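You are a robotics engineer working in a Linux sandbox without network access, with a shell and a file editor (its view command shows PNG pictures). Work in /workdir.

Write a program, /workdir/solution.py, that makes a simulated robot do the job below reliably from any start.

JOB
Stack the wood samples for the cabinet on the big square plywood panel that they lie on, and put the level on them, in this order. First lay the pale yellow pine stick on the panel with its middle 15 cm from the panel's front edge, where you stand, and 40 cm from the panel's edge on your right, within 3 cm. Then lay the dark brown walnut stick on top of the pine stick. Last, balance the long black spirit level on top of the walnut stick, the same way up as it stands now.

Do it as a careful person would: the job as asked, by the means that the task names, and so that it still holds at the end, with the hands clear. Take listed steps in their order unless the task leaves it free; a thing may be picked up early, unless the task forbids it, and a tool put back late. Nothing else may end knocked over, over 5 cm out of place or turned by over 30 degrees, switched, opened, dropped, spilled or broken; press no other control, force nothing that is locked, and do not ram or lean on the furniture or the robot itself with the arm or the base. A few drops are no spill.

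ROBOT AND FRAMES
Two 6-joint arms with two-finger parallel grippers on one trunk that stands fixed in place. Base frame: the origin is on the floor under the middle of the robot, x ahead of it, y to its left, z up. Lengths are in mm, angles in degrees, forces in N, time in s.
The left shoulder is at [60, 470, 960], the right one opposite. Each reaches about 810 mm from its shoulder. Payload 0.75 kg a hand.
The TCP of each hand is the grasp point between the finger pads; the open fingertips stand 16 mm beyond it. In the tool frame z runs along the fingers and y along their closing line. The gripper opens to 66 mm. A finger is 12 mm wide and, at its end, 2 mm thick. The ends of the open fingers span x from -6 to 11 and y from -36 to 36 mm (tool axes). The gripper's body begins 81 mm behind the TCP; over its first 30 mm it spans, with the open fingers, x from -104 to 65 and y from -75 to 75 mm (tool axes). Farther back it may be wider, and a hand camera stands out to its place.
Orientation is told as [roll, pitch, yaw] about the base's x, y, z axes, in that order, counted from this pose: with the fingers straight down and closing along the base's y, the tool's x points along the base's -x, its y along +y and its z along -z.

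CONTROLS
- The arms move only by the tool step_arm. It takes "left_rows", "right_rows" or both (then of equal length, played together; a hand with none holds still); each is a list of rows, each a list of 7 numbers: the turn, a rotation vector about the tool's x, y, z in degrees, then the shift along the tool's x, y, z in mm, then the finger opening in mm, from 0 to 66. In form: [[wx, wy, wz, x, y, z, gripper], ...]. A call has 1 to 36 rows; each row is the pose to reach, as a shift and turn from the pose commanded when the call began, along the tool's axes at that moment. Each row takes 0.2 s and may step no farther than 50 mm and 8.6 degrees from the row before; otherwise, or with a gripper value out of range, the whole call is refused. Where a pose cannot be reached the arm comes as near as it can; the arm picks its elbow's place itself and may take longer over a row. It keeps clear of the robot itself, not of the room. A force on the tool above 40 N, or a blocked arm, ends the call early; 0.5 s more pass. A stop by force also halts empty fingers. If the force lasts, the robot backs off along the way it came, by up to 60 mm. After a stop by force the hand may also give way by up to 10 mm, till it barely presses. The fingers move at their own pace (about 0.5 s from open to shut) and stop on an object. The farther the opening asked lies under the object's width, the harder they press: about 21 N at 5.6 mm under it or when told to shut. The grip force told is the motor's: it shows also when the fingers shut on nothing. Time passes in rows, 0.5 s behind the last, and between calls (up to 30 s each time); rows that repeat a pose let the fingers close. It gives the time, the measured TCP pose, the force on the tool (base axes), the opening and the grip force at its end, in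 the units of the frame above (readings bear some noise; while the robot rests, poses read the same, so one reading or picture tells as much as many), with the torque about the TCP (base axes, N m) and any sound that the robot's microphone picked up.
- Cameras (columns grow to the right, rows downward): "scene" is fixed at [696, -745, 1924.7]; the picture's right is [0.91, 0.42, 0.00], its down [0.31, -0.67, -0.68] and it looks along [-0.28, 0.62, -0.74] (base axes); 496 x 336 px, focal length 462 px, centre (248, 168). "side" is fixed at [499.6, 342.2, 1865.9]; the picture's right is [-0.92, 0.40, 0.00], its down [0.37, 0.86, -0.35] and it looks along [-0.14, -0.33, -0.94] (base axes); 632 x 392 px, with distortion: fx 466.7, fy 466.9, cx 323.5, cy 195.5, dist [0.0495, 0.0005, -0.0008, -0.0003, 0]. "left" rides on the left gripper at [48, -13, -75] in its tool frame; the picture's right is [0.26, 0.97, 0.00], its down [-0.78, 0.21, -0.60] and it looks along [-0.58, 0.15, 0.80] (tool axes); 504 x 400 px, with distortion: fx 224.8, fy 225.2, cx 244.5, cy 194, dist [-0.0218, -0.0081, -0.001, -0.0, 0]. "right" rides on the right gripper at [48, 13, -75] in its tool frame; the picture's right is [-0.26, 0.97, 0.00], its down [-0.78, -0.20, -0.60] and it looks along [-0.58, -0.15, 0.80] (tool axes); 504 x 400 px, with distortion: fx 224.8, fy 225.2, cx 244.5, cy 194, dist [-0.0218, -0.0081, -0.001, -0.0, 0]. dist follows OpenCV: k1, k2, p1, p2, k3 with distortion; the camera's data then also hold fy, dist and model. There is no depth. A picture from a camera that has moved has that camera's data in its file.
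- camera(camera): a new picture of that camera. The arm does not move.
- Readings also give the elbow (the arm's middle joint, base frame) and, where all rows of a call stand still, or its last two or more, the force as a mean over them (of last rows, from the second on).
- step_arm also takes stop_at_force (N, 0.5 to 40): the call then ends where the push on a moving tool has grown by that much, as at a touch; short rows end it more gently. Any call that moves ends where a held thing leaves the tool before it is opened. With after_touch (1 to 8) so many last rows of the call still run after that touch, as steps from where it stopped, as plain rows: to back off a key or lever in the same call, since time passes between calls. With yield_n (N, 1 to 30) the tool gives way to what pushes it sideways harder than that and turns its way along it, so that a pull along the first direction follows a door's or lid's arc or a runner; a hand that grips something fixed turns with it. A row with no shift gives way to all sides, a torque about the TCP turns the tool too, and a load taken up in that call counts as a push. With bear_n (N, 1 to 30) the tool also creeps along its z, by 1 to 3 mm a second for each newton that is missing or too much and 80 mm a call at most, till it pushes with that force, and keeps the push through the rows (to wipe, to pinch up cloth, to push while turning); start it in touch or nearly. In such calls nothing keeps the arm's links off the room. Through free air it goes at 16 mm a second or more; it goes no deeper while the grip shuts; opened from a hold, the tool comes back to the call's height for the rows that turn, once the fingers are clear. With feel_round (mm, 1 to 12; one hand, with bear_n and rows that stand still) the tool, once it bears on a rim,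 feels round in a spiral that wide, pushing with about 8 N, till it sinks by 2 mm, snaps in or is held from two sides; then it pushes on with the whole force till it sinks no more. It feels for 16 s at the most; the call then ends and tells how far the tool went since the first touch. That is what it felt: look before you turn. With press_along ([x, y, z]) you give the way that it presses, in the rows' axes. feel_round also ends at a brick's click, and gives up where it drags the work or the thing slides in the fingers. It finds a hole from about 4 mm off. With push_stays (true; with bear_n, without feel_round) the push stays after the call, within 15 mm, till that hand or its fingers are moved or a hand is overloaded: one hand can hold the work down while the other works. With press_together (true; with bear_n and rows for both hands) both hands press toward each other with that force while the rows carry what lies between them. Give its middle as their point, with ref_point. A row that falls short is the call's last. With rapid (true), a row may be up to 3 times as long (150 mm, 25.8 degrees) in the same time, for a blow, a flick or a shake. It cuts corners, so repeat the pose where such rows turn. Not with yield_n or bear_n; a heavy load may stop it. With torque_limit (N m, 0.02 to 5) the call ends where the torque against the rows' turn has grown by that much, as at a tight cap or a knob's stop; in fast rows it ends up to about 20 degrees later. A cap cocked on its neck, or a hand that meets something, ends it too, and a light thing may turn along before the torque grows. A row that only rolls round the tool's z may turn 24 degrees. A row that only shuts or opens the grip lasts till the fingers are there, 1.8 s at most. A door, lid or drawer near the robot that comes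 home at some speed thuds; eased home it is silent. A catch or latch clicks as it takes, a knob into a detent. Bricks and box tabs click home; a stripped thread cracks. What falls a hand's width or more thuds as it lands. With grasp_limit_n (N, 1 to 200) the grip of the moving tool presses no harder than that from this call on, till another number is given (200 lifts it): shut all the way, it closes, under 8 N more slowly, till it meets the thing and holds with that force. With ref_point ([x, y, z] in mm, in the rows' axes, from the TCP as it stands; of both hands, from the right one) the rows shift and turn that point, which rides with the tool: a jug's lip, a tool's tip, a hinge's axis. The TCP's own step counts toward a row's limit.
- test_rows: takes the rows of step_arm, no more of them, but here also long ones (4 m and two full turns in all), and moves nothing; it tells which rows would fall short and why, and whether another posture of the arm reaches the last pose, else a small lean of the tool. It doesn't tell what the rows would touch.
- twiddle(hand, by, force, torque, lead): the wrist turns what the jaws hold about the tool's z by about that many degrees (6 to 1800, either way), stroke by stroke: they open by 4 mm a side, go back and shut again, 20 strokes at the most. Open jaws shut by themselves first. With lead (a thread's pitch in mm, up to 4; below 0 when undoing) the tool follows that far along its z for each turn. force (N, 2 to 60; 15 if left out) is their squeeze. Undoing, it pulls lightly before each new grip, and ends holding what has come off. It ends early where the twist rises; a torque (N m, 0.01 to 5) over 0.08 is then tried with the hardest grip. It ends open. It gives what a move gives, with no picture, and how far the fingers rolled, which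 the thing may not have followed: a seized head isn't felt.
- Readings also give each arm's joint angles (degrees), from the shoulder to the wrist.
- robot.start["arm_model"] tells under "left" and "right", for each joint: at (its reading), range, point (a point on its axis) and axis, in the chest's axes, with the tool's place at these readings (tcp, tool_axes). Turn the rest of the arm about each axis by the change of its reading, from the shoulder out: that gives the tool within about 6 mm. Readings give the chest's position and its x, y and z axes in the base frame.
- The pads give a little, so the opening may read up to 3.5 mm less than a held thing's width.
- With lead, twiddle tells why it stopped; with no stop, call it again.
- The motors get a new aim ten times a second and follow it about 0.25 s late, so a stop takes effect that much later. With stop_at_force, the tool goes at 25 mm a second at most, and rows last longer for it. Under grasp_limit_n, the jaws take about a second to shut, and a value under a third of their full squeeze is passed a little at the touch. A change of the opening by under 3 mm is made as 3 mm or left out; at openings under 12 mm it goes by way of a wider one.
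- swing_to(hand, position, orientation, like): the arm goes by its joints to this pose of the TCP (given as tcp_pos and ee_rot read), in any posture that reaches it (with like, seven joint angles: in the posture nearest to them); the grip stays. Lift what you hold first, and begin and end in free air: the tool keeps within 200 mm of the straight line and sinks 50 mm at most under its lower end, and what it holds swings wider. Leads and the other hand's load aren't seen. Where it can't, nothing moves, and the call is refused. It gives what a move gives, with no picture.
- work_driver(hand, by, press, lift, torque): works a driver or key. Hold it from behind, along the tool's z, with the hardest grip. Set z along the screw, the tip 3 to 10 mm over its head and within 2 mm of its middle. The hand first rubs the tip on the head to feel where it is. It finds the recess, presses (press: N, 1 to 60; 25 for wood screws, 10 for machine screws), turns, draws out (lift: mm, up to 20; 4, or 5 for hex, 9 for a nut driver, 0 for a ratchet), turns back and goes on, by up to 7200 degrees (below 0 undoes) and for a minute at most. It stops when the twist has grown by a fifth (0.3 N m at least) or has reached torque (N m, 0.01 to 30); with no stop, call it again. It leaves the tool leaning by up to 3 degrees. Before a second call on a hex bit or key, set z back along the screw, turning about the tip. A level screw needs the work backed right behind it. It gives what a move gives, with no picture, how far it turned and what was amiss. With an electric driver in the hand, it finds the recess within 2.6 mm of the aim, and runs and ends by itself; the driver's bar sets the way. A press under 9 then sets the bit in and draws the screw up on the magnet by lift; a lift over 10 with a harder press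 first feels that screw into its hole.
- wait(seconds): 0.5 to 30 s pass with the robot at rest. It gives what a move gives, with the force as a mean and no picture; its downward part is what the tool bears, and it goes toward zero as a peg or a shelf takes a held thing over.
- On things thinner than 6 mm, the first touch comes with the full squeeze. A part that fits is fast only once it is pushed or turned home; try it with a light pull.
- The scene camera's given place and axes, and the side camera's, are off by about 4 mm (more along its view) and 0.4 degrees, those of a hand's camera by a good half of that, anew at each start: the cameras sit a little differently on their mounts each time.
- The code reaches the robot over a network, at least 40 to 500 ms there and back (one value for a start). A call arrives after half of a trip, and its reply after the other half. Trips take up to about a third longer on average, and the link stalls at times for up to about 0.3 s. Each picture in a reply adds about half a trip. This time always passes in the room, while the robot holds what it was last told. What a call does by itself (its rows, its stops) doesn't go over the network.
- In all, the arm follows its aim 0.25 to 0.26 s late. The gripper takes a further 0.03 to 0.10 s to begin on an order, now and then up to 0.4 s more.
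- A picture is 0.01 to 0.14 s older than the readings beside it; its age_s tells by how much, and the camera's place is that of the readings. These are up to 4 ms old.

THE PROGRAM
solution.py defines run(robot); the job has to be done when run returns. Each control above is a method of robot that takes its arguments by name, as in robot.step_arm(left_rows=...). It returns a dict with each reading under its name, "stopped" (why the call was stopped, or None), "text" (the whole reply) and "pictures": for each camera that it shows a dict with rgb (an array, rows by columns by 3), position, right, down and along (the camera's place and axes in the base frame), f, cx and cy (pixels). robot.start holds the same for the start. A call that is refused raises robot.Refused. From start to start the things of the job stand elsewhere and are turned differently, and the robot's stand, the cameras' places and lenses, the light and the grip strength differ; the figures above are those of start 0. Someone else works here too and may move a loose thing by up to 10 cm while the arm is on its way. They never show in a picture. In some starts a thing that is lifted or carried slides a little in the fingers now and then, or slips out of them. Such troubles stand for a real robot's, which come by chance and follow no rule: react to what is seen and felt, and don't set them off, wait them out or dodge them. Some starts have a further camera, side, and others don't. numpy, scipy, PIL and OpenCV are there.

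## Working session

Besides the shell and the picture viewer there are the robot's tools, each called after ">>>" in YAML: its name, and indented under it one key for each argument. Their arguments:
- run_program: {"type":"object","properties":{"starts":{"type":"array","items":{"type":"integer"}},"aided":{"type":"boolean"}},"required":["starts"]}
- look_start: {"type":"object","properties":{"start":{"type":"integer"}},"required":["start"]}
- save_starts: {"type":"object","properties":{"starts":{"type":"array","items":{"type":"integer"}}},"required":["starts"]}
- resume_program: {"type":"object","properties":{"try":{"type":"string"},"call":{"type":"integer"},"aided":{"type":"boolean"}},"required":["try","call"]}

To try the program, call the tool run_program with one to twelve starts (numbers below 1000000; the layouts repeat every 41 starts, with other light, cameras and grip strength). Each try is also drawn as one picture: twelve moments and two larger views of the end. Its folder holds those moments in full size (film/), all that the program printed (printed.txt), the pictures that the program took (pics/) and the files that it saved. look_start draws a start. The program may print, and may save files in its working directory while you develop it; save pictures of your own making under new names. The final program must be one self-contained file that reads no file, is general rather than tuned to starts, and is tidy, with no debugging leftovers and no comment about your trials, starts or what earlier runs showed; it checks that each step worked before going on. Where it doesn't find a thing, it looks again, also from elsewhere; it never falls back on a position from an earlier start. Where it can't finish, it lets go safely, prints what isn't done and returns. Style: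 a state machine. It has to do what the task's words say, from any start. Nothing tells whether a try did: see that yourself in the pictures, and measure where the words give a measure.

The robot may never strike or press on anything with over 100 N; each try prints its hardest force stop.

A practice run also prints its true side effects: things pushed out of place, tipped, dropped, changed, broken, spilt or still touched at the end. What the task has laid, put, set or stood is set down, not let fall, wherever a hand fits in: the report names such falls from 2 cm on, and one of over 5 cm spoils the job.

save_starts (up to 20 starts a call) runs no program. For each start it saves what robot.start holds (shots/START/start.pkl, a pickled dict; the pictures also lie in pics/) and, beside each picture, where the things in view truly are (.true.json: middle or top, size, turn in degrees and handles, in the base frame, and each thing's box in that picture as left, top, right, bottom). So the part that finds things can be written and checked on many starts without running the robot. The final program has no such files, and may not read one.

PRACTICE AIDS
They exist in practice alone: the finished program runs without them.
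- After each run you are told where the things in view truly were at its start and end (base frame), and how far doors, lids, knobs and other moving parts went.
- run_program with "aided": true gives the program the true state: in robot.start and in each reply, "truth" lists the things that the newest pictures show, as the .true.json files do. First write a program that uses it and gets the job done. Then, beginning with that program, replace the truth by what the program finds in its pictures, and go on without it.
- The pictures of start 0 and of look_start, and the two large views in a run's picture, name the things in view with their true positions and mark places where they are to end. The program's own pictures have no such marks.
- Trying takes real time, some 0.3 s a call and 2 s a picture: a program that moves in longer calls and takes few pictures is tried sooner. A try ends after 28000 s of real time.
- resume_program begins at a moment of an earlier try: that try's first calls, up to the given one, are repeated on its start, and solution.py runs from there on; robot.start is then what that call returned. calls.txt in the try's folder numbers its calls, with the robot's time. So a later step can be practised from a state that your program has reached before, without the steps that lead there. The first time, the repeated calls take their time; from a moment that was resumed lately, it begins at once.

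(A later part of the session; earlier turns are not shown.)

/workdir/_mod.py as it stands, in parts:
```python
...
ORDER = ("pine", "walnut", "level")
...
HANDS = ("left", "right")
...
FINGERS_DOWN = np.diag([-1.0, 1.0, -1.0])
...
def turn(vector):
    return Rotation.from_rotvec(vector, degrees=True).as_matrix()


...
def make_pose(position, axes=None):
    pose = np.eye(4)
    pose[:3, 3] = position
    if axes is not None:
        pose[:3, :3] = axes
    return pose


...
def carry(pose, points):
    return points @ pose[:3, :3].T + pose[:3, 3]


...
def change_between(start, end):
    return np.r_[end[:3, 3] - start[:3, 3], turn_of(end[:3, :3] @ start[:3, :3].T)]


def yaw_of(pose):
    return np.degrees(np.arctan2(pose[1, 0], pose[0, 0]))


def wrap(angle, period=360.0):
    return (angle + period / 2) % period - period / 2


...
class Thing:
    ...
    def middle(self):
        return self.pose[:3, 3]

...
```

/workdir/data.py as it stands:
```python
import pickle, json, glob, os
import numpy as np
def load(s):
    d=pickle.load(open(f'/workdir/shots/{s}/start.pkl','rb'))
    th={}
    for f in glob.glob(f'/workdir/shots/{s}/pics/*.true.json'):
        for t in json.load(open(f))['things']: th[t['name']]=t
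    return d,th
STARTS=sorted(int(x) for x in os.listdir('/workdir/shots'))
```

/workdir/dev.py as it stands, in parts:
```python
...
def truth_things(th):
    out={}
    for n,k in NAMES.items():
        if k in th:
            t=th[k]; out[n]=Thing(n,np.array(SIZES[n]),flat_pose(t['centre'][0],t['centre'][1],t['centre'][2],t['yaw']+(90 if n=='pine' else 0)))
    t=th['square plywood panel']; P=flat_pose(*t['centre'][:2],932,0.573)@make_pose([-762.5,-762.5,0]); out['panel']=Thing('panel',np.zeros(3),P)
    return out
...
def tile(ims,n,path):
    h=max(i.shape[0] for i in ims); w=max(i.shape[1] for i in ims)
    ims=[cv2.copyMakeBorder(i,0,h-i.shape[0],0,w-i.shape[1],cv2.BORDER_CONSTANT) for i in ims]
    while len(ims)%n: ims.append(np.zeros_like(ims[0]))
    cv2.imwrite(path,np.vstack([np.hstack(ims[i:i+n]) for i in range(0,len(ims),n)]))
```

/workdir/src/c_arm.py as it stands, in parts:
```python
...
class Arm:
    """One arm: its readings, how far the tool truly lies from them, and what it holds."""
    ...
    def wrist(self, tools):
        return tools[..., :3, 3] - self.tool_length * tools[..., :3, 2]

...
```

```bash
cd /workdir && python -c "
import pickle
L=pickle.load(open('runs/005_start9/log.pkl','rb'))
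for i in (49,53,158):
    print(i,L[i][0]); print(L[i][2]['text']); print(list(L[i][2].keys()))
    for r in list(L[i][1].values())[0]: print([round(x,1) for x in r])
"
```

```text
49 step_arm
time_s: 45.8
left_tcp_pos: [385.9, -41.0, 996.9]
left_ee_rot: [2.5, -20.7, -21.7]
left_ft_force: [-13.0, 25.8, -7.3]
left_torque: [-0.19, -0.14, -0.01]
left_width: 65.4
left_grasp_force: 0.1
left_joint angles: [62.5, 48.4, 0.0, 28.3, -15.3, 89.0, 39.5]
left_elbow: [182.1, 236.2, 1114.0]
right_tcp_pos: [196.5, -601.2, 1146.2]
right_ee_rot: [1.3, -0.1, -0.1]
right_ft_force: [0.1, 0.2, -1.2]
right_torque: [-0.06, 0.05, -0.02]
right_width: 66.0
right_grasp_force: 0.2
right_joint angles: [-45.0, -28.9, 0.0, 100.5, 1.0, 109.1, -44.6]
right_elbow: [-6.0, -404.0, 1250.9]
left joints allow a turn about the tool's z of: [210.0, -130.0]
chest position: [0.1, 0.1, 960.0]
chest axes: [[1.0, 0.0, 0.0], [0.0, 1.0, 0.0], [0.0, 0.0, 1.0]]
['stopped', 'text', 'time_s', 'left_tcp_pos', 'left_ee_rot', 'left_ft_force', 'left_torque', 'left_width', 'left_grasp_force', 'left_joint angles', 'left_elbow', 'right_tcp_pos', 'right_ee_rot', 'right_ft_force', 'right_torque', 'right_width', 'right_grasp_force', 'right_joint angles', 'right_elbow', "left joints allow a turn about the tool's z of", 'chest position', 'chest axes', 'truth', 'pictures']
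[0.0, -0.0, 0.0, -3.8, 0.3, -9.3, 66.0]
[0.0, -0.0, 0.0, -7.5, 0.6, -18.5, 66.0]
[0.0, -0.0, 0.0, -11.3, 1.0, -27.8, 66.0]
[0.0, -0.0, 0.0, -15.0, 1.3, -37.0, 66.0]
[0.0, -0.0, 0.0, -18.8, 1.6, -46.3, 66.0]
53 step_arm
time_s: 47.6
left_tcp_pos: [384.3, -39.4, 1009.5]
left_ee_rot: [2.8, -20.2, -22.0]
left_ft_force: [-9.3, 17.8, -5.6]
left_torque: [-0.26, -0.12, -0.07]
left_width: 65.4
left_grasp_force: 0.1
left_joint angles: [62.5, 51.2, 0.0, 20.4, -15.2, 94.5, 37.9]
left_elbow: [184.9, 230.0, 1101.9]
left hand out of reach, approached as far as the arm can: row 1 (row 1: the arm is stretched; short by 10.0 mm and 0.0 degrees)
right_tcp_pos: [196.5, -601.4, 1146.2]
right_ee_rot: [1.3, -0.1, -0.1]
right_ft_force: [-1.3, 0.9, -0.7]
right_torque: [-0.03, 0.04, -0.04]
right_width: 66.0
right_grasp_force: 0.1
right_joint angles: [-45.0, -28.9, 0.0, 100.5, 1.0, 109.1, -44.6]
right_elbow: [-6.1, -405.0, 1251.0]
left joints allow a turn about the tool's z of: [210.0, -130.0]
chest position: [0.1, 0.1, 960.0]
chest axes: [[1.0, 0.0, 0.0], [0.0, 1.0, 0.0], [0.0, 0.0, 1.0]]
['stopped', 'text', 'time_s', 'left_tcp_pos', 'left_ee_rot', 'left_ft_force', 'left_torque', 'left_width', 'left_grasp_force', 'left_joint angles', 'left_elbow', 'left hand out of reach, approached as far as the arm can', 'right_tcp_pos', 'right_ee_rot', 'right_ft_force', 'right_torque', 'right_width', 'right_grasp_force', 'right_joint angles', 'right_elbow', "left joints allow a turn about the tool's z of", 'chest position', 'chest axes', 'truth', 'pictures']
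[0.0, 0.0, -0.0, -8.8, 1.0, -23.4, 66.0]
[0.0, 0.0, -0.0, -17.7, 2.0, -46.7, 66.0]
[-0.2, 1.1, -1.2, 3.0, 33.0, -59.8, 66.0]
[-0.3, 2.3, -2.5, 23.6, 63.9, -72.9, 66.0]
[-0.4, 3.4, -3.7, 44.2, 94.9, -85.9, 66.0]
[-0.5, 4.6, -5.0, 64.9, 125.8, -99.0, 66.0]
[-0.6, 5.7, -6.3, 85.5, 156.7, -112.1, 66.0]
[-0.6, 6.8, -7.5, 106.2, 187.7, -125.2, 66.0]
[-0.7, 7.9, -8.8, 126.8, 218.6, -138.2, 66.0]
[-0.7, 9.0, -10.1, 147.5, 249.5, -151.3, 66.0]
[-0.6, 10.1, -11.4, 168.1, 280.5, -164.4, 66.0]
[-0.6, 11.2, -12.7, 188.7, 311.4, -177.4, 66.0]
[-0.5, 12.3, -14.0, 209.4, 342.4, -190.5, 66.0]
[-0.5, 13.4, -15.3, 230.0, 373.3, -203.6, 66.0]
[-0.3, 14.5, -16.6, 250.7, 404.2, -216.7, 66.0]
[-0.2, 15.5, -17.9, 271.3, 435.2, -229.7, 66.0]
[-0.1, 16.6, -19.3, 291.9, 466.1, -242.8, 66.0]
[0.1, 17.6, -20.6, 312.6, 497.1, -255.9, 66.0]
[0.3, 18.6, -21.9, 333.2, 528.0, -268.9, 66.0]
158 step_arm
time_s: 126.0
left_tcp_pos: [374.0, -47.5, 995.8]
left_ee_rot: [2.8, -19.2, -22.1]
left_ft_force: [7.0, -21.9, 6.1]
left_torque: [0.41, -0.06, 0.23]
left_width: 65.1
left_grasp_force: 0.1
left_joint angles: [63.6, 52.4, 0.0, 20.4, -14.7, 94.3, 39.1]
left_elbow: [181.9, 225.2, 1096.0]
right_tcp_pos: [457.4, -153.9, 1028.7]
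right_ee_rot: [5.9, -23.2, 122.3]
right_ft_force: [-11.5, -6.3, -7.8]
right_torque: [-0.32, 0.31, -0.18]
right_width: 30.4
right_grasp_force: 22.1
right_joint angles: [29.7, 37.6, 0.0, 42.8, 23.6, 105.7, -88.5]
right_elbow: [260.1, -356.0, 1161.0]
right joints allow a turn about the tool's z of: [260.0, -80.0]
chest position: [0.1, 0.1, 960.0]
chest axes: [[1.0, 0.0, -0.0001], [0.0, 1.0, 0.0], [0.0001, 0.0, 1.0]]
stops so far: 1, the hardest at 40 N
stopped in row 13 (right hand): the force on the tool passed its limit at 40 N (the readings are from after the stop); the commanded pose is now the measured one
['stopped', 'text', 'time_s', 'left_tcp_pos', 'left_ee_rot', 'left_ft_force', 'left_torque', 'left_width', 'left_grasp_force', 'left_joint angles', 'left_elbow', 'right_tcp_pos', 'right_ee_rot', 'right_ft_force', 'right_torque', 'right_width', 'right_grasp_force', 'right_joint angles', 'right_elbow', "right joints allow a turn about the tool's z of", 'chest position', 'chest axes', 'stops so far', 'stopped in row 13 (right hand)', 'truth', 'pictures']
[-1.8, -0.1, -3.4, -1.5, 9.3, 0.1, 0.0]
[-3.5, -0.2, -6.8, -3.0, 18.7, 0.3, 0.0]
[-5.3, -0.2, -10.3, -4.5, 28.0, 0.4, 0.0]
[-7.0, -0.3, -13.7, -6.0, 37.3, 0.5, 0.0]
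[-8.8, -0.3, -17.1, -7.5, 46.7, 0.7, 0.0]
[-10.5, -0.4, -20.5, -9.0, 56.0, 0.8, 0.0]
[-12.3, -0.4, -24.0, -10.5, 65.3, 0.9, 0.0]
[-14.0, -0.5, -27.4, -12.0, 74.7, 1.1, 0.0]
[-15.7, -0.5, -30.8, -13.5, 84.0, 1.2, 0.0]
[-17.5, -0.6, -34.3, -15.0, 93.3, 1.3, 0.0]
[-19.2, -0.6, -37.7, -16.5, 102.6, 1.4, 0.0]
[-20.9, -0.6, -41.2, -18.0, 112.0, 1.6, 0.0]
[-22.6, -0.7, -44.6, -19.5, 121.3, 1.7, 0.0]
[-24.3, -0.7, -48.1, -21.0, 130.6, 1.8, 0.0]
```

View /workdir/runs/005_start9/film.png

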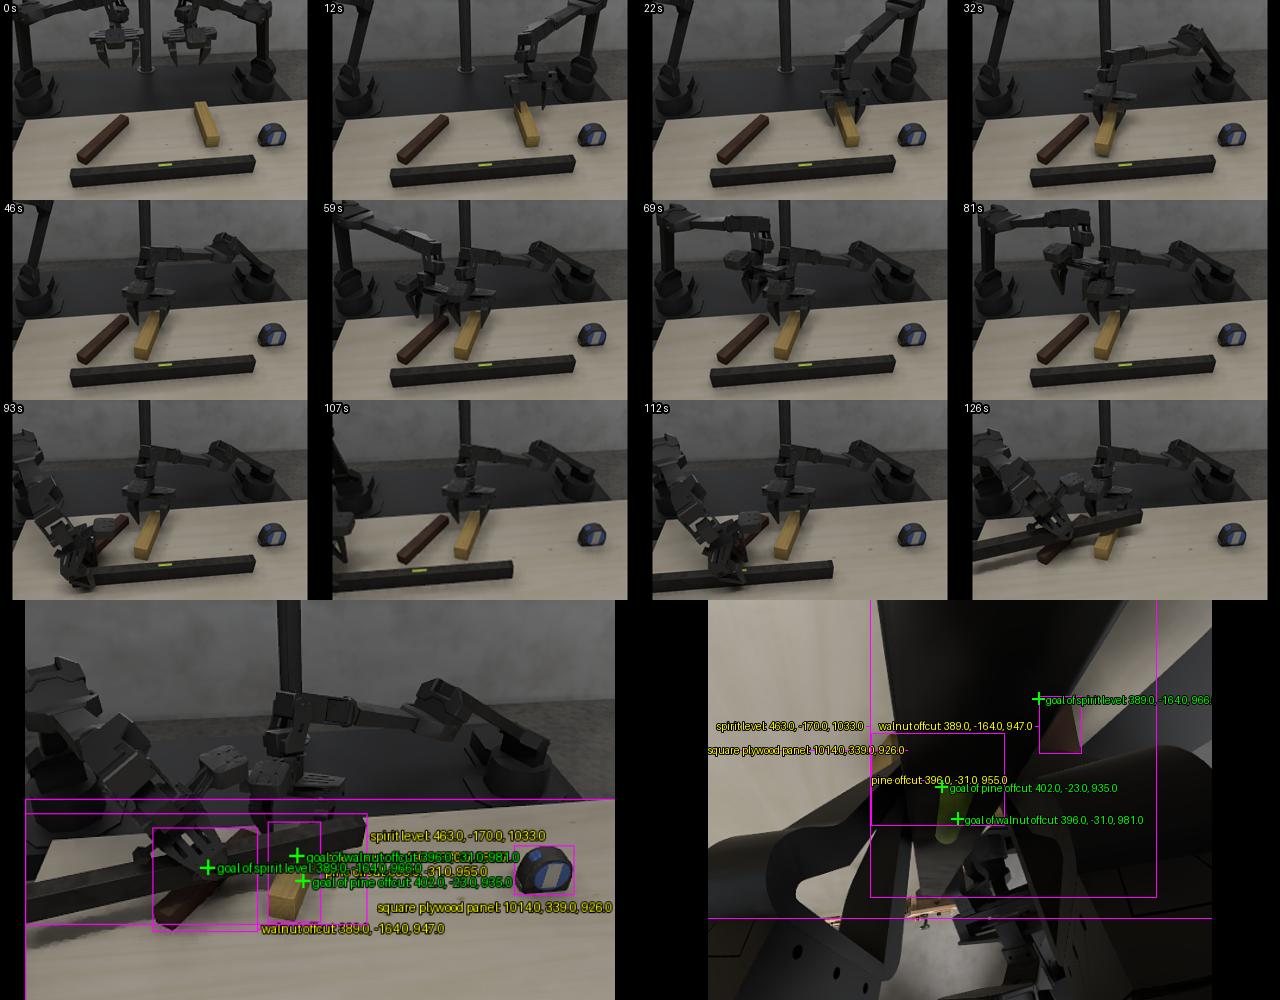

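```bash
cd /workdir && cat > t4.py <<'EOF'
import sys,pickle
from dev import *
np.set_printoptions(precision=1,suppress=True,linewidth=220,floatmode='fixed')
L=pickle.load(open(sys.argv[1]+'/log.pkl','rb'))
def rd(r,h): return make_pose(r[h+'_tcp_pos'],Rotation.from_euler('xyz',r[h+'_ee_rot'],degrees=True).as_matrix()@FINGERS_DOWN)
C={h:make_pose(rd(L[0][2],h)[:3,3],FINGERS_DOWN) for h in HANDS}
P={h:rd(L[0][2],h) for h in HANDS}
for i,(n,k,r) in enumerate(L):
    if n!='step_arm': continue
    for h in HANDS:
        if h+'_rows' in k:
            row=np.array(k[h+'_rows'][-1]); old=C[h]; C[h]=C[h]@make_pose(row[3:6],turn(row[:3]))
            short=[kk for kk in r if 'reach' in kk]
            print(i,h[0],'cmd',change_between(old,C[h])[:3],'got',change_between(P[h],rd(r,h))[:3],'lead',change_between(rd(r,h),C[h]),'F',r[h+'_ft_force'],'SHORT' if short else '',r['stopped'] or '')
            P[h]=rd(r,h)
            if short or r['stopped']: C[h]=rd(r,h)
EOF
python t4.py runs/005_start9
```

```text
1 l cmd [-76.0 509.5  15.5] got [-78.5 509.8  14.9] lead [ 2.5 -0.3  0.6  0.8 -0.6  0.4] F [-5.4, -5.8, -8.4]  
2 r cmd [ -68.8 -490.9   15.6] got [ -73.6 -488.4   15.3] lead [ 4.8 -2.5  0.3 -0.7 -0.4 -0.2] F [-5.4, 5.7, -9.7]  
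5 l cmd [ 169.4 -451.7 -124.4] got [ 171.5 -451.8 -116.1] lead [ 0.4 -0.2 -7.8  0.3 -0.1 -0.3] F [0.9, -0.5, 4.7]  
9 l cmd [-11.1  -9.8 -22.0] got [-10.2  -8.5 -29.1] lead [-0.5 -1.5 -0.6 -0.6 -0.6 -0.1] F [5.1, -8.2, 3.3]  
10 l cmd [-1.0 -1.3  7.2] got [-2.1 -1.1 -0.2] lead [ 0.6 -1.7  6.8 -1.6 -1.2 -0.0] F [1.7, -1.1, -4.7]  
11 l cmd [ 1.0 -0.1  7.4] got [ 0.0 -0.2  4.3] lead [ 1.6 -1.6  9.9 -2.0 -1.3  0.0] F [1.6, -4.2, -5.4]  
12 l cmd [ 1.1 -0.0  3.1] got [ 0.3 -0.1  1.7] lead [ 2.4 -1.5 11.3 -2.2 -1.3  0.1] F [-0.1, -0.5, -6.5]  
16 l cmd [ -1.9  -1.2 -33.0] got [ -1.2  -1.5 -16.2] lead [ 1.7 -1.3 -5.4 -0.1 -0.1  0.1] F [0.8, -3.5, 5.7]  
17 l cmd [ -1.4   1.5 -26.7] got [ -0.4   1.7 -26.1] lead [ 0.8 -1.5 -6.1  0.3  0.1  0.0] F [-0.9, 0.6, 3.6]  
21 l cmd [0.0 0.0 0.0] got [ 0.1  0.3 -0.5] lead [ 0.7 -1.8 -5.6  0.2  0.1  0.0] F [-0.3, -1.1, 6.5]  
25 l cmd [ 0.1 -0.1 40.0] got [-1.9  2.3 18.5] lead [ 2.7 -4.3 15.9 -2.0 -1.4 -0.1] F [0.8, 0.5, -11.4]  
29 l cmd [  33.7 -180.4   13.7] got [  36.4 -180.9   26.9] lead [-0.1 -3.8  2.7 -0.7 -0.6 -0.2] F [-12.1, 23.9, -10.1]  
30 l cmd [ -2.0  -0.1 -20.3] got [ -1.7  -1.8 -17.8] lead [-0.4 -2.0  0.2 -0.4 -0.4 -0.1] F [2.4, -4.8, 4.1]  
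31 l cmd [-0.5  2.0 -2.5] got [-0.5  0.8 -1.4] lead [-0.3 -0.9 -0.9 -0.2 -0.4 -0.1] F [3.1, -4.6, 3.6]  
35 l cmd [  2.0   0.3 -17.9] got [  2.2   1.6 -17.3] lead [-0.5 -2.2 -1.5 -0.5 -0.6 -0.2] F [-6.4, 13.0, -3.1]  
39 l cmd [-4.5 -0.5 -8.7] got [-3.0  0.2 -7.7] lead [-2.0 -2.9 -2.5 -0.2  0.3 -0.7] F [-11.7, 26.2, -6.6]  
40 l cmd [-0.0 -0.0 -3.0] got [ 0.2 -0.5  0.0] lead [-2.2 -2.4 -5.5 -0.1  0.3 -0.5] F [-1.0, 4.1, 4.6]  
41 l cmd [-0.0 -0.0 -3.0] got [ 0.2 -0.1 -0.2] lead [-2.4 -2.3 -8.3 -0.1  0.3 -0.5] F [8.2, -16.4, 14.4]  
42 l cmd [-0.0 -0.0 -3.0] got [ 0.3 -0.4 -0.5] lead [ -2.7  -1.9 -10.8   0.1   0.4  -0.5] F [8.5, -17.5, 17.3]  
43 l cmd [-0.0  0.0 -3.0] got [ 0.0 -0.4 -0.2] lead [ -2.8  -1.5 -13.6   0.3   0.6  -0.4] F [8.0, -17.0, 17.7]  
44 l cmd [-0.0  0.0 -3.0] got [ 0.1  0.1 -0.3] lead [ -2.9  -1.6 -16.3   0.6   0.8  -0.5] F [9.3, -15.3, 18.1]  
48 l cmd [0.0 0.0 0.0] got [ 0.0 -0.3  0.1] lead [ -2.9  -1.3 -16.4   0.7   0.9  -0.4] F [3.8, -9.0, 3.1]  
49 l cmd [ 0.7 -0.6 50.0] got [-1.8 -0.9 35.3] lead [-0.3 -1.0 -1.7 -0.2 -0.3 -0.1] F [-13.0, 25.8, -7.3]  
53 l cmd [-194.4  633.6  151.6] got [-1.6  1.6 12.6] lead [-193.1  631.0  137.3   -1.8   18.8   21.3] F [-9.3, 17.8, -5.6] SHORT 
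54 r cmd [ 174.7  445.2 -131.1] got [ 179.7  439.5 -115.9] lead [ -0.2   3.2 -14.9  -0.8   0.8   0.8] F [1.4, -0.4, 13.3]  
58 r cmd [  0.3   1.5 -38.9] got [  2.0   0.3 -10.2] lead [ -1.9   4.4 -43.7  -3.1   2.1   0.9] F [2.7, 2.0, 18.4] SHORT 
59 r cmd [ -1.2   1.8 -28.7] got [ 0.0  0.0 -0.3] lead [ -1.2   1.8 -28.4  -2.3   1.3   0.0] F [1.4, 1.0, 17.1] SHORT 
60 r cmd [ -1.2   1.8 -28.4] got [ 0.0  0.0 -0.4] lead [ -1.2   1.8 -28.0  -2.2   1.3   0.0] F [1.9, 1.0, 16.5] SHORT 
61 r cmd [ -1.2   1.8 -28.0] got [ 0.0 -0.1 -0.3] lead [ -1.2   1.9 -27.7  -2.2   1.3   0.0] F [1.7, -0.1, 16.0] SHORT 
65 r cmd [ -1.0   1.4 -53.0] got [-0.1  0.0 -0.6] lead [ -0.9   1.4 -52.4  -2.1   1.2   0.2] F [1.1, -0.2, 16.2] SHORT 
66 r cmd [ -0.9   1.4 -62.4] got [ 0.0 -0.1 -0.2] lead [ -0.9   1.5 -62.2  -2.1   1.2   0.2] F [1.6, -0.5, 15.3] SHORT 
70 r cmd [0.0 0.0 0.0] got [-0.6 -0.1 -3.7] lead [ 0.6  0.1  3.7  0.5 -0.5  0.1] F [-5.3, -10.8, 5.8]  
74 r cmd [-0.7 -0.7 75.0] got [-3.1  1.7 62.3] lead [ 3.0 -2.3 16.4  2.0 -2.1 -0.6] F [-10.0, -15.2, -9.8]  
78 r cmd [  9.7 126.7  20.1] got [ 3.6 23.7  4.0] lead [  9.1 100.7  32.5   3.1  -2.8  12.5] F [-9.8, -17.6, -10.1] SHORT 
79 r cmd [  5.3 103.7  11.4] got [0.3 0.4 0.5] lead [  5.0 103.3  10.9   1.3  -0.5  13.1] F [-10.4, -18.3, -9.1] SHORT 
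80 r cmd [  5.0 103.3  10.9] got [-0.1  0.2  0.2] lead [  5.1 103.1  10.7   1.3  -0.5  13.1] F [-9.6, -17.8, -8.4] SHORT 
81 r cmd [  5.1 103.1  10.7] got [0.0 0.1 0.1] lead [  5.1 103.0  10.6   1.3  -0.5  13.1] F [-7.3, -16.8, -7.6] SHORT 
85 r cmd [-6.5 91.0  8.2] got [0.1 0.1 0.3] lead [-6.6 90.9  7.9  1.3 -3.0 13.2] F [-7.7, -14.3, -5.5] SHORT 
89 r cmd [-4.9 46.6  3.6] got [0.2 0.2 0.2] lead [-5.1 46.4  3.4  0.9 -1.7  7.4] F [-6.1, -11.8, -5.1] SHORT 
90 r cmd [-9.6 90.1  6.8] got [0.0 0.0 0.1] lead [-9.6 90.1  6.7  2.1 -3.3 14.3] F [-5.6, -12.0, -4.6] SHORT 
91 r cmd [ 0.0 -0.0 -3.0] got [0.1 0.1 0.1] lead [-0.1 -0.1 -3.1  0.0  0.0  0.1] F [-5.2, -11.2, -3.9] SHORT 
92 r cmd [-0.0  0.0 -3.0] got [0.0 0.0 0.1] lead [-0.0  0.0 -3.1  0.0  0.0  0.0] F [-5.1, -9.8, -2.1] SHORT 
93 r cmd [ 0.0 -0.0 -3.0] got [0.0 0.1 0.1] lead [ 0.0 -0.1 -3.1  0.0  0.0  0.0] F [-4.2, -9.8, -2.3] SHORT 
94 r cmd [ 0.0 -0.0 -3.0] got [ 0.1  0.1 -0.1] lead [-0.1 -0.1 -2.9 -0.1  0.1  0.1] F [4.1, 4.3, 10.3]  
95 r cmd [-0.0 -0.0 -3.0] got [ 0.1  0.1 -0.2] lead [-0.2 -0.2 -5.7 -0.2  0.1  0.0] F [2.7, 2.9, 9.5] SHORT 
99 r cmd [0.0 0.0 0.0] got [ 0.1 -0.6  0.2] lead [-0.1  0.6 -0.2  0.2 -0.0 -0.0] F [-6.6, -10.7, -7.9]  
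100 r cmd [-0.0 -0.2 50.0] got [-2.1  1.0 17.6] lead [ 2.0 -0.6 32.2  0.4 -0.5 -0.9] F [-11.8, -18.4, -12.1] SHORT 
104 r cmd [ 0.0 -0.0 30.0] got [0.2 0.7 0.4] lead [-0.2 -0.7 29.6 -0.1 -0.1 -0.0] F [-12.1, -18.0, -11.8] SHORT 
105 r cmd [166.1 -60.3 -67.7] got [170.2 -58.6 -79.5] lead [-4.1 -1.7 11.8  0.4 -1.1  0.4] F [21.0, 10.4, 6.9]  
109 r cmd [ -7.7   1.9 -15.7] got [ -7.0   0.2 -21.5] lead [-4.8 -0.0 17.5  0.4 -1.9  0.4] F [28.6, 12.8, 6.2]  
110 r cmd [-1.2  1.6  5.9] got [-2.1  2.1  5.5] lead [-3.9 -0.5 17.9  0.6 -1.9  0.1] F [27.6, 12.2, 7.2]  
114 r cmd [  3.5   3.1 -34.4] got [  1.8   3.4 -22.4] lead [-2.2 -0.8  5.9  0.5 -0.5 -0.0] F [14.8, 7.1, 5.5]  
115 r cmd [  0.8  -0.5 -22.2] got [  0.4  -1.0 -11.1] lead [-1.8 -0.3 -5.2 -0.1  0.5 -0.1] F [2.0, 0.9, 3.6]  
119 r cmd [0.0 0.0 0.0] got [-0.7 -0.2 -2.4] lead [-1.1 -0.1 -2.8 -0.1  0.2 -0.1] F [-11.4, -5.4, -0.1]  
123 r cmd [0.0 0.0 6.0] got [-0.8 -0.2  0.1] lead [-0.2  0.1  3.1  0.1 -0.3 -0.0] F [-23.2, -11.2, -8.0]  
127 r cmd [  -2.0 -170.0   -0.4] got [  -0.5 -163.3    0.5] lead [-1.7 -6.6  2.2 -1.0 -0.1 -0.4] F [17.8, 6.1, 8.5]  
131 r cmd [ 0.0 -0.1 -4.0] got [-0.2 -0.3 -0.1] lead [-1.5 -6.4 -1.7 -1.2  0.0 -0.3] F [17.8, 4.0, 12.9]  
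132 r cmd [0.0 0.0 0.0] got [ 0.0  0.1 -0.1] lead [-1.5 -6.5 -1.6 -1.2  0.1 -0.3] F [8.3, 0.8, 3.5]  
133 r cmd [ 0.1  1.0 50.0] got [-0.1 -5.1 33.8] lead [-1.3 -0.4 14.6 -0.3 -1.3  0.2] F [-5.5, -0.5, -8.2]  
137 r cmd [  1.7 185.2  23.1] got [  1.7 183.1  27.2] lead [-1.3  1.7 10.5  0.5 -1.4  0.3] F [21.5, 9.1, 8.8]  
141 r cmd [  5.4  14.2 -40.0] got [  6.6  13.6 -40.2] lead [-2.5  2.3 10.8  0.8 -1.3  0.4] F [22.5, 9.9, 6.3]  
145 r cmd [ -1.3   2.4 -30.8] got [  0.0   2.6 -28.4] lead [-3.8  2.1  8.4  0.7 -1.1  0.5] F [19.4, 8.7, 4.6]  
146 r cmd [ -1.7  -0.5 -12.4] got [ -2.1   0.1 -11.9] lead [-3.5  1.6  7.9  0.3 -1.0  0.2] F [23.4, 9.7, 8.2]  
150 r cmd [0.0 0.0 0.0] got [-2.3  1.5 -0.4] lead [-1.2  0.1  8.3  0.2 -1.2  0.2] F [16.9, 7.0, 6.2]  
154 r cmd [ -2.1  -0.4 100.0] got [ -0.3  -1.5 102.4] lead [-2.9  1.2  5.9  0.4 -0.4  0.1] F [-28.6, -13.8, -15.3]  
158 r cmd [-131.2   17.2    3.8] got [-82.9  -0.1 -21.3] lead [-51.2  18.5  30.9   4.5  -2.3  20.3] F [-11.5, -6.3, -7.8]  stopped in row 13 (right hand): the force on the tool passed its limit at 40 N (the readings are from after the stop); the commanded pose is now the measured one
```

```bash
cd /workdir && cat > t4.py <<'EOF'
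import sys,pickle
from dev import *
np.set_printoptions(precision=1,suppress=True,linewidth=220,floatmode='fixed',sign=' ')
L=pickle.load(open(sys.argv[1]+'/log.pkl','rb'))
arms={h:Arm(h,L[0][2]) for h in HANDS}
def ik(arm,T):
    out=arm.wrist(T)-arm.shoulder; span=np.linalg.norm(out); flat=np.hypot(*out[:2])
    a=np.arctan2(out[1],out[0]); el=np.arctan2(out[2],flat)
    up=el+np.arccos(np.clip((span**2+arm.upper**2-arm.fore**2)/(2*span*arm.upper),-1,1))
    fo=el-np.arccos(np.clip((span**2+arm.fore**2-arm.upper**2)/(2*span*arm.fore),-1,1))
    F=Rotation.from_euler('ZY',[a,-fo]).as_matrix()
    M=F.T@T[:3,:3]@np.array([[0,0,1],[0,1,0],[-1,0,0.]]).T@np.diag([1,1,1])
    M=F.T@np.c_[T[:3,2],T[:3,1],-T[:3,0]]
    w=Rotation.from_matrix(M).as_euler('XYX')
    return np.degrees(np.r_[a,-up,up-fo,w]),span
def rd(r,h): return make_pose(r[h+'_tcp_pos'],Rotation.from_euler('xyz',r[h+'_ee_rot'],degrees=True).as_matrix()@FINGERS_DOWN)
C={h:make_pose(rd(L[0][2],h)[:3,3],FINGERS_DOWN) for h in HANDS}
P={h:rd(L[0][2],h) for h in HANDS}
for i,(n,k,r) in enumerate(L):
    if n!='step_arm': continue
    for h in HANDS:
        if h+'_rows' in k:
            row=np.array(k[h+'_rows'][-1]); old=C[h]; C[h]=C[h]@make_pose(row[3:6],turn(row[:3]))
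            short=[kk for kk in r if 'reach' in kk]
            a=arms[h]; qc,sp=ik(a,C[h]); qr,spr=ik(a,rd(r,h)); qp,_=ik(a,P[h])
            if not short: print(i,h[0],'%.0f %.0f'%(sp,spr),'moved',wrap(qr-qp),'   lead',wrap(qc-qr),'F %.0f'%np.linalg.norm(r[h+'_ft_force']),'STOP' if r['stopped'] else '')
            P[h]=rd(r,h)
            if short or r['stopped']: C[h]=rd(r,h)
EOF
python t4.py runs/005_start9; python t4.py runs/004_start22
```

```text
1 l 429 430 moved [104.7 -48.8  51.8  -0.9  -2.6 104.9]    lead [-0.7 -0.3  0.1  0.2 -0.8 -1.1] F 12 
2 r 430 428 moved [-104.3  -44.2   44.3    0.9    0.3 -104.2]    lead [ 0.7  0.5 -0.4 -0.2 -0.9  0.8] F 12 
5 l 461 465 moved [ -99.7   35.8  -10.0   23.4  -40.0 -105.8]    lead [-0.0  0.3  1.1  0.4 -1.2 -0.3] F 5 
9 l 442 445 moved [-1.7  0.1  5.8  1.3 -6.8 -4.9]    lead [-0.2 -0.3  0.7  0.5 -1.1 -0.7] F 10 
10 l 444 445 moved [-0.3  0.0 -0.1  0.0  0.3 -0.3]    lead [-0.1 -1.0  0.4  0.4 -1.2 -0.8] F 5 
11 l 444 445 moved [-0.0 -0.5 -0.0  0.1 -0.1 -0.2]    lead [ 0.0 -1.3  0.2  0.3 -1.2 -0.6] F 7 
12 l 445 445 moved [ 0.0 -0.2  0.0  0.0 -0.1 -0.0]    lead [ 0.2 -1.3 -0.0  0.1 -1.1 -0.5] F 7 
16 l 432 434 moved [ 0.4  0.0  3.1 -0.5 -4.6 -1.8]    lead [ 0.1  0.6  0.3  0.3 -1.0 -0.5] F 7 
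17 l 426 427 moved [ 0.1  2.2  1.9  0.5 -2.0 -0.9]    lead [-0.1  0.8  0.1  0.3 -0.5 -0.5] F 4 
21 l 426 426 moved [-0.0  0.0  0.1  0.2 -0.0 -0.2]    lead [-0.1  0.8 -0.0  0.1 -0.5 -0.3] F 7 
25 l 445 441 moved [-0.0 -0.3 -3.9 -1.8  6.2  3.1]    lead [-0.0 -1.2 -1.1  0.1 -0.1 -0.0] F 11 
29 l 591 590 moved [ -4.8  34.3 -60.4  -7.7  19.5  21.8]    lead [-0.2  0.2 -0.7  0.2 -0.4 -0.1] F 29 
30 l 587 588 moved [-0.2  0.7  1.9 -0.1 -1.5 -0.4]    lead [-0.2 -0.1  0.2  0.2 -0.6 -0.2] F 7 
31 l 586 587 moved [-0.0 -0.1  0.3  0.0  0.0 -0.1]    lead [-0.1 -0.3  0.9  0.3 -0.9 -0.3] F 7 
35 l 582 584 moved [-0.2  0.5  2.3  1.4 -1.7  1.9]    lead [-0.2 -0.4  1.1  0.4 -1.4 -0.4] F 15 
39 l 585 585 moved [-0.3  1.2 -1.0  0.0  1.4  0.5]    lead [-0.1  0.2  0.0 -0.4 -0.4  0.4] F 29 
40 l 584 585 moved [ 0.0 -0.0  0.1 -0.0 -0.2  0.1]    lead [-0.2  0.2  0.7 -0.4 -0.8  0.1] F 6 
41 l 583 585 moved [ 0.0  0.1 -0.1 -0.0  0.0  0.0]    lead [-0.2  0.1  1.4 -0.3 -1.4 -0.1] F 23 
42 l 582 585 moved [ 0.0 -0.2  0.5 -0.0 -0.6 -0.1]    lead [-0.2  0.2  1.6 -0.3 -1.5 -0.2] F 26 
43 l 582 584 moved [-0.0 -0.1  0.4  0.1 -0.4 -0.1]    lead [-0.2  0.3  1.8 -0.3 -1.6 -0.2] F 26 
44 l 581 583 moved [-0.0 -0.4  0.9  0.1 -0.8 -0.3]    lead [-0.2  0.7  1.5 -0.4 -1.4 -0.1] F 25 
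48 l 581 583 moved [-0.0 -0.1  0.1  0.0 -0.2 -0.0]    lead [-0.1  0.8  1.4 -0.4 -1.2 -0.1] F 10 
49 l 598 599 moved [  0.0   4.2 -15.0  -1.0  11.6   3.6]    lead [-0.1 -0.6  1.5  0.1 -1.2 -0.3] F 30 
54 r 503 506 moved [ 98.2  44.9 -23.2 -21.7 -22.6 136.7]    lead [ 0.2  1.3  1.0  0.1 -1.3 -0.1] F 13 
70 r 499 499 moved [ 0.0  0.5 -0.0  0.1  0.3 -0.0]    lead [-0.0 -0.5  0.0 -0.1 -0.3  0.0] F 13 
74 r 539 537 moved [  0.3   1.1 -13.7   0.3  13.5  -5.6]    lead [-0.3 -1.4 -0.9 -0.5 -0.3  0.4] F 21 
94 r 552 553 moved [-0.0 -0.0  0.1  0.0 -0.1  0.1]    lead [ 0.0 -0.1  0.7  0.0 -0.5  0.1] F 12 
99 r 553 553 moved [-0.0  0.0 -0.1 -0.1  0.2 -0.1]    lead [ 0.0 -0.0  0.1  0.1 -0.2  0.1] F 15 
105 r 585 587 moved [ -31.9   17.3  -14.2   38.5  -10.8 -145.5]    lead [ 0.0 -2.2  1.7 -0.0 -0.5 -0.6] F 24 
109 r 574 576 moved [ 0.8 -1.9  7.2 -1.4 -4.2 -2.6]    lead [ 0.4 -2.7  1.4 -0.4 -0.6 -0.3] F 32 
110 r 574 576 moved [ 0.5 -0.8  0.2 -0.5 -0.2 -0.1]    lead [ 0.2 -2.6  1.2 -0.2 -0.6 -0.0] F 31 
114 r 565 568 moved [ 0.1 -0.3  4.9  0.6 -5.3 -1.3]    lead [-0.1 -1.2  1.1  0.2 -0.5 -0.2] F 17 
115 r 562 564 moved [-0.3  0.1  2.0  0.6 -1.8 -0.8]    lead [-0.0 -0.0  1.0  0.2 -0.5 -0.1] F 4 
119 r 562 563 moved [-0.0  0.1  0.4  0.1 -0.1 -0.1]    lead [ 0.0 -0.1  0.7  0.0 -0.4 -0.0] F 13 
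123 r 564 564 moved [ 0.0  0.2 -0.5 -0.0  0.7  0.3]    lead [ 0.0 -0.3  0.0  0.0 -0.0  0.0] F 27 
127 r 519 520 moved [-18.3 -11.1  18.9   2.7  -2.1 -20.6]    lead [-0.4 -0.7  0.5 -1.0  0.2  0.2] F 21 
131 r 517 519 moved [-0.1 -0.1  0.3  0.2 -0.2 -0.2]    lead [-0.3 -0.4  0.8 -1.2 -0.3  0.2] F 22 
132 r 517 519 moved [ 0.0 -0.1  0.1 -0.0 -0.2 -0.0]    lead [-0.3 -0.4  0.6 -1.2 -0.1  0.2] F 9 
133 r 538 536 moved [-0.3  0.0 -6.7 -1.1  7.7  3.0]    lead [ 0.1 -1.3 -0.8 -0.4  0.8  0.2] F 10 
137 r 590 590 moved [ 18.6  14.5 -29.2   2.1   6.7  22.3]    lead [ 0.3 -1.1  0.1 -0.2 -0.4 -0.2] F 25 
141 r 576 578 moved [  0.8  -0.3   8.7   0.6 -10.1  -3.1]    lead [ 0.3 -1.6  1.0  0.2 -0.8 -0.4] F 25 
145 r 565 568 moved [ 0.2 -0.2  5.9  0.6 -5.7 -2.4]    lead [ 0.3 -1.8  1.7  0.3 -1.1 -0.7] F 22 
146 r 560 563 moved [-0.0 -0.2  2.7  0.6 -2.2 -1.5]    lead [ 0.4 -1.6  1.5 -0.1 -0.9 -0.2] F 27 
150 r 560 562 moved [ 0.2 -0.3  0.6  0.2 -0.3  0.1]    lead [ 0.2 -1.3  0.9 -0.2 -0.6 -0.3] F 19 
154 r 597 598 moved [  0.0   3.3 -25.9  -1.1  20.4   8.1]    lead [ 0.2 -1.2  1.1  0.1 -0.5 -0.1] F 35 
158 r 579 583 moved [  3.7  -5.2  13.5   2.2   9.9 -27.8]    lead [  4.9  -4.8   2.6   0.9   4.0 -14.9] F 15 STOPTraceback (most recent call last):
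  File "/workdir/t4.py", line 5, in <module>
    arms={h:Arm(h,L[0][2]) for h in HANDS}
                  ~~~~^^^
IndexError: tuple index out of range
```

```bash
cd /workdir && cat > t5.py <<'EOF'
from dev import *
ims=[]
for s in (3,7,13,20,26,28):
    d,th=load(s)
    ims.append(d['pictures']['scene']['rgb'][...,::-1].copy())
tile(ims,3,'v/a.png')
d,th=load(7)
for k,t in th.items(): print(k,{a:b for a,b in t.items() if a not in('name',)})
for s in STARTS:
    d,th=load(s); T=truth_things(th); g=carry(T['panel'].pose,np.array([150,400,0.]))
    tp=[t for k,t in th.items() if 'tape' in k]
    print(s,'G(%4.0f,%4.0f)'%tuple(g[:2]),' '.join('%s(%4.0f,%4.0f,%4.0f)'%(n[0],*T[n].middle[:2],wrap(yaw_of(T[n].pose),180)) for n in ORDER if n in T),'T',tp[0]['centre'][:2] if tp else None)
EOF
python t5.py
```

```text
pine offcut {'centre': [447.0, 77.0, 955.0], 'size': [39.0, 170.0, 46.0], 'yaw': -90.0, 'tilt': 0, 'foot_top_z': [932.0, 978.0]}
square plywood panel {'centre': [1114.0, 239.0, 926.0], 'size': [1525.0, 1525.0, 12.0], 'yaw': -89.0, 'tilt': 0, 'foot_top_z': [920.0, 932.0], 'box': [-37, 67, 452, 406]}
walnut offcut {'centre': [497.0, -191.0, 947.0], 'size': [204.0, 32.0, 31.0], 'yaw': -165.0, 'tilt': 0, 'foot_top_z': [932.0, 963.0]}
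spirit level {'centre': [665.0, -146.0, 955.0], 'size': [472.0, 24.0, 46.0], 'yaw': -92.0, 'tilt': 0, 'foot_top_z': [932.0, 978.0]}
0 G( 405,  70) p( 397, 200,   0) w( 367, -26,   5) l( 594,  38, -82) T [450.0, 430.0]
1 G( 405, -30) p( 356, 210,   0) w( 380,-168,  56) l( 521,-123, -82) T [450.0, 330.0]
2 G( 455, -80) p( 551, 207,   0) w( 468,-207, -22) l( 626, -91,  82) T None
3 G( 405, -30) p( 413,  81,   0) w( 390,-252, -60) l( 550,  67,  83) T [450.0, 330.0]
4 G( 405,  20) p( 366, 268,   0) w( 366, -68,  55) l( 561, -84, -85) T [450.0, 380.0]
5 G( 405, -30) p( 424, 113,   0) w( 324,-111, -46) l( 550, -20, -90) T [450.0, 330.0]
6 G( 505, -30) p( 529, 195,   0) w( 490,-250, -16) l( 553,  23,  11) T None
7 G( 505,-130) p( 447,  77,   0) w( 497,-191,  15) l( 665,-146,  88) T None
8 G( 505,  70) p( 495, 142,   0) w( 461,-108, -32) l( 687, 176,  77) T [550.0, 430.0]
9 G( 405, -30) p( 365, 150,   0) w( 389,-164, -37) l( 540,  -2, -90) T [450.0, 330.0]
10 G( 405, -30) p( 371, 258,   0) w( 343,-215,  54) l( 576,   7, -79) T [450.0, 330.0]
11 G( 405, -30) p( 339, 157,   0) w( 408,-144,  74) l( 595, -36, -86) T [450.0, 330.0]
12 G( 455,  20) p( 377, 141,   0) w( 486,-173,  64) l( 650, -44,  73) T [500.0, 380.0]
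13 G( 455,  20) p( 517, 104,   0) w( 533,-104, -37) l( 487,  38,   5) T [500.0, 380.0]
14 G( 405, -30) p( 356, 131,   0) w( 463,-145, -77) l( 582, -12, -79) T [450.0, 330.0]
15 G( 505,-130) p( 502, 102,   0) w( 594,-257, -87) l( 532,-190,  87) T None
16 G( 505, -30) p( 574, 220,   0) w( 490,-233,   6) l( 576, -25, -35) T None
17 G( 455, -80) p( 390,  37,   0) w( 538,-193,  80) l( 649,-155, -86) T [500.0, 280.0]
18 G( 405, -30) p( 509, 258,   0) w( 359, -87, -61) l( 517, -49, -89) T [450.0, 330.0]
19 G( 455,  20) p( 413, 123,   0) w( 506,-209,  88) l( 621,  76,  80) T [500.0, 380.0]
20 G( 455, -30) p( 458, 251,   0) w( 425, -57,  54) l( 612,   2, -89) T [500.0, 330.0]
21 G( 405, -30) p( 496, 251,   0) w( 414,-255,  81) l( 514, -58,  89) T [450.0, 330.0]
22 G( 405,  20) p( 351, 169,   0) w( 394, -75, -35) l( 591,  79, -76) T [450.0, 380.0]
23 G( 505,-130) p( 479, 109,   0) w( 550,-182, -44) l( 699,-116, -80) T [550.0, 230.0]
24 G( 455, -80) p( 462,  93,   0) w( 577,-265,  25) l( 506, -64, -24) T [500.0, 280.0]
25 G( 405, -80) p( 321,  44,   0) w( 372,-189,   4) l( 580, -57, -80) T [450.0, 280.0]
26 G( 405,-430) p( 322,-146,   0) w( 411,-642, -76) l( 538,-479, -88) T [450.0, -70.0]
27 G( 405, -80) p( 391,  67,   0) w( 332,-175, -78) l( 572,  16, -83) T [450.0, 280.0]
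28 G( 455,  20) p( 364, 154,   0) w( 473, -56,  17) l( 638,  -9,  87) T [500.0, 380.0]
29 G( 455, -30) p( 510, 149,   0) w( 454,-248,  -3) l( 474, -46,  -2) T [500.0, 330.0]
```

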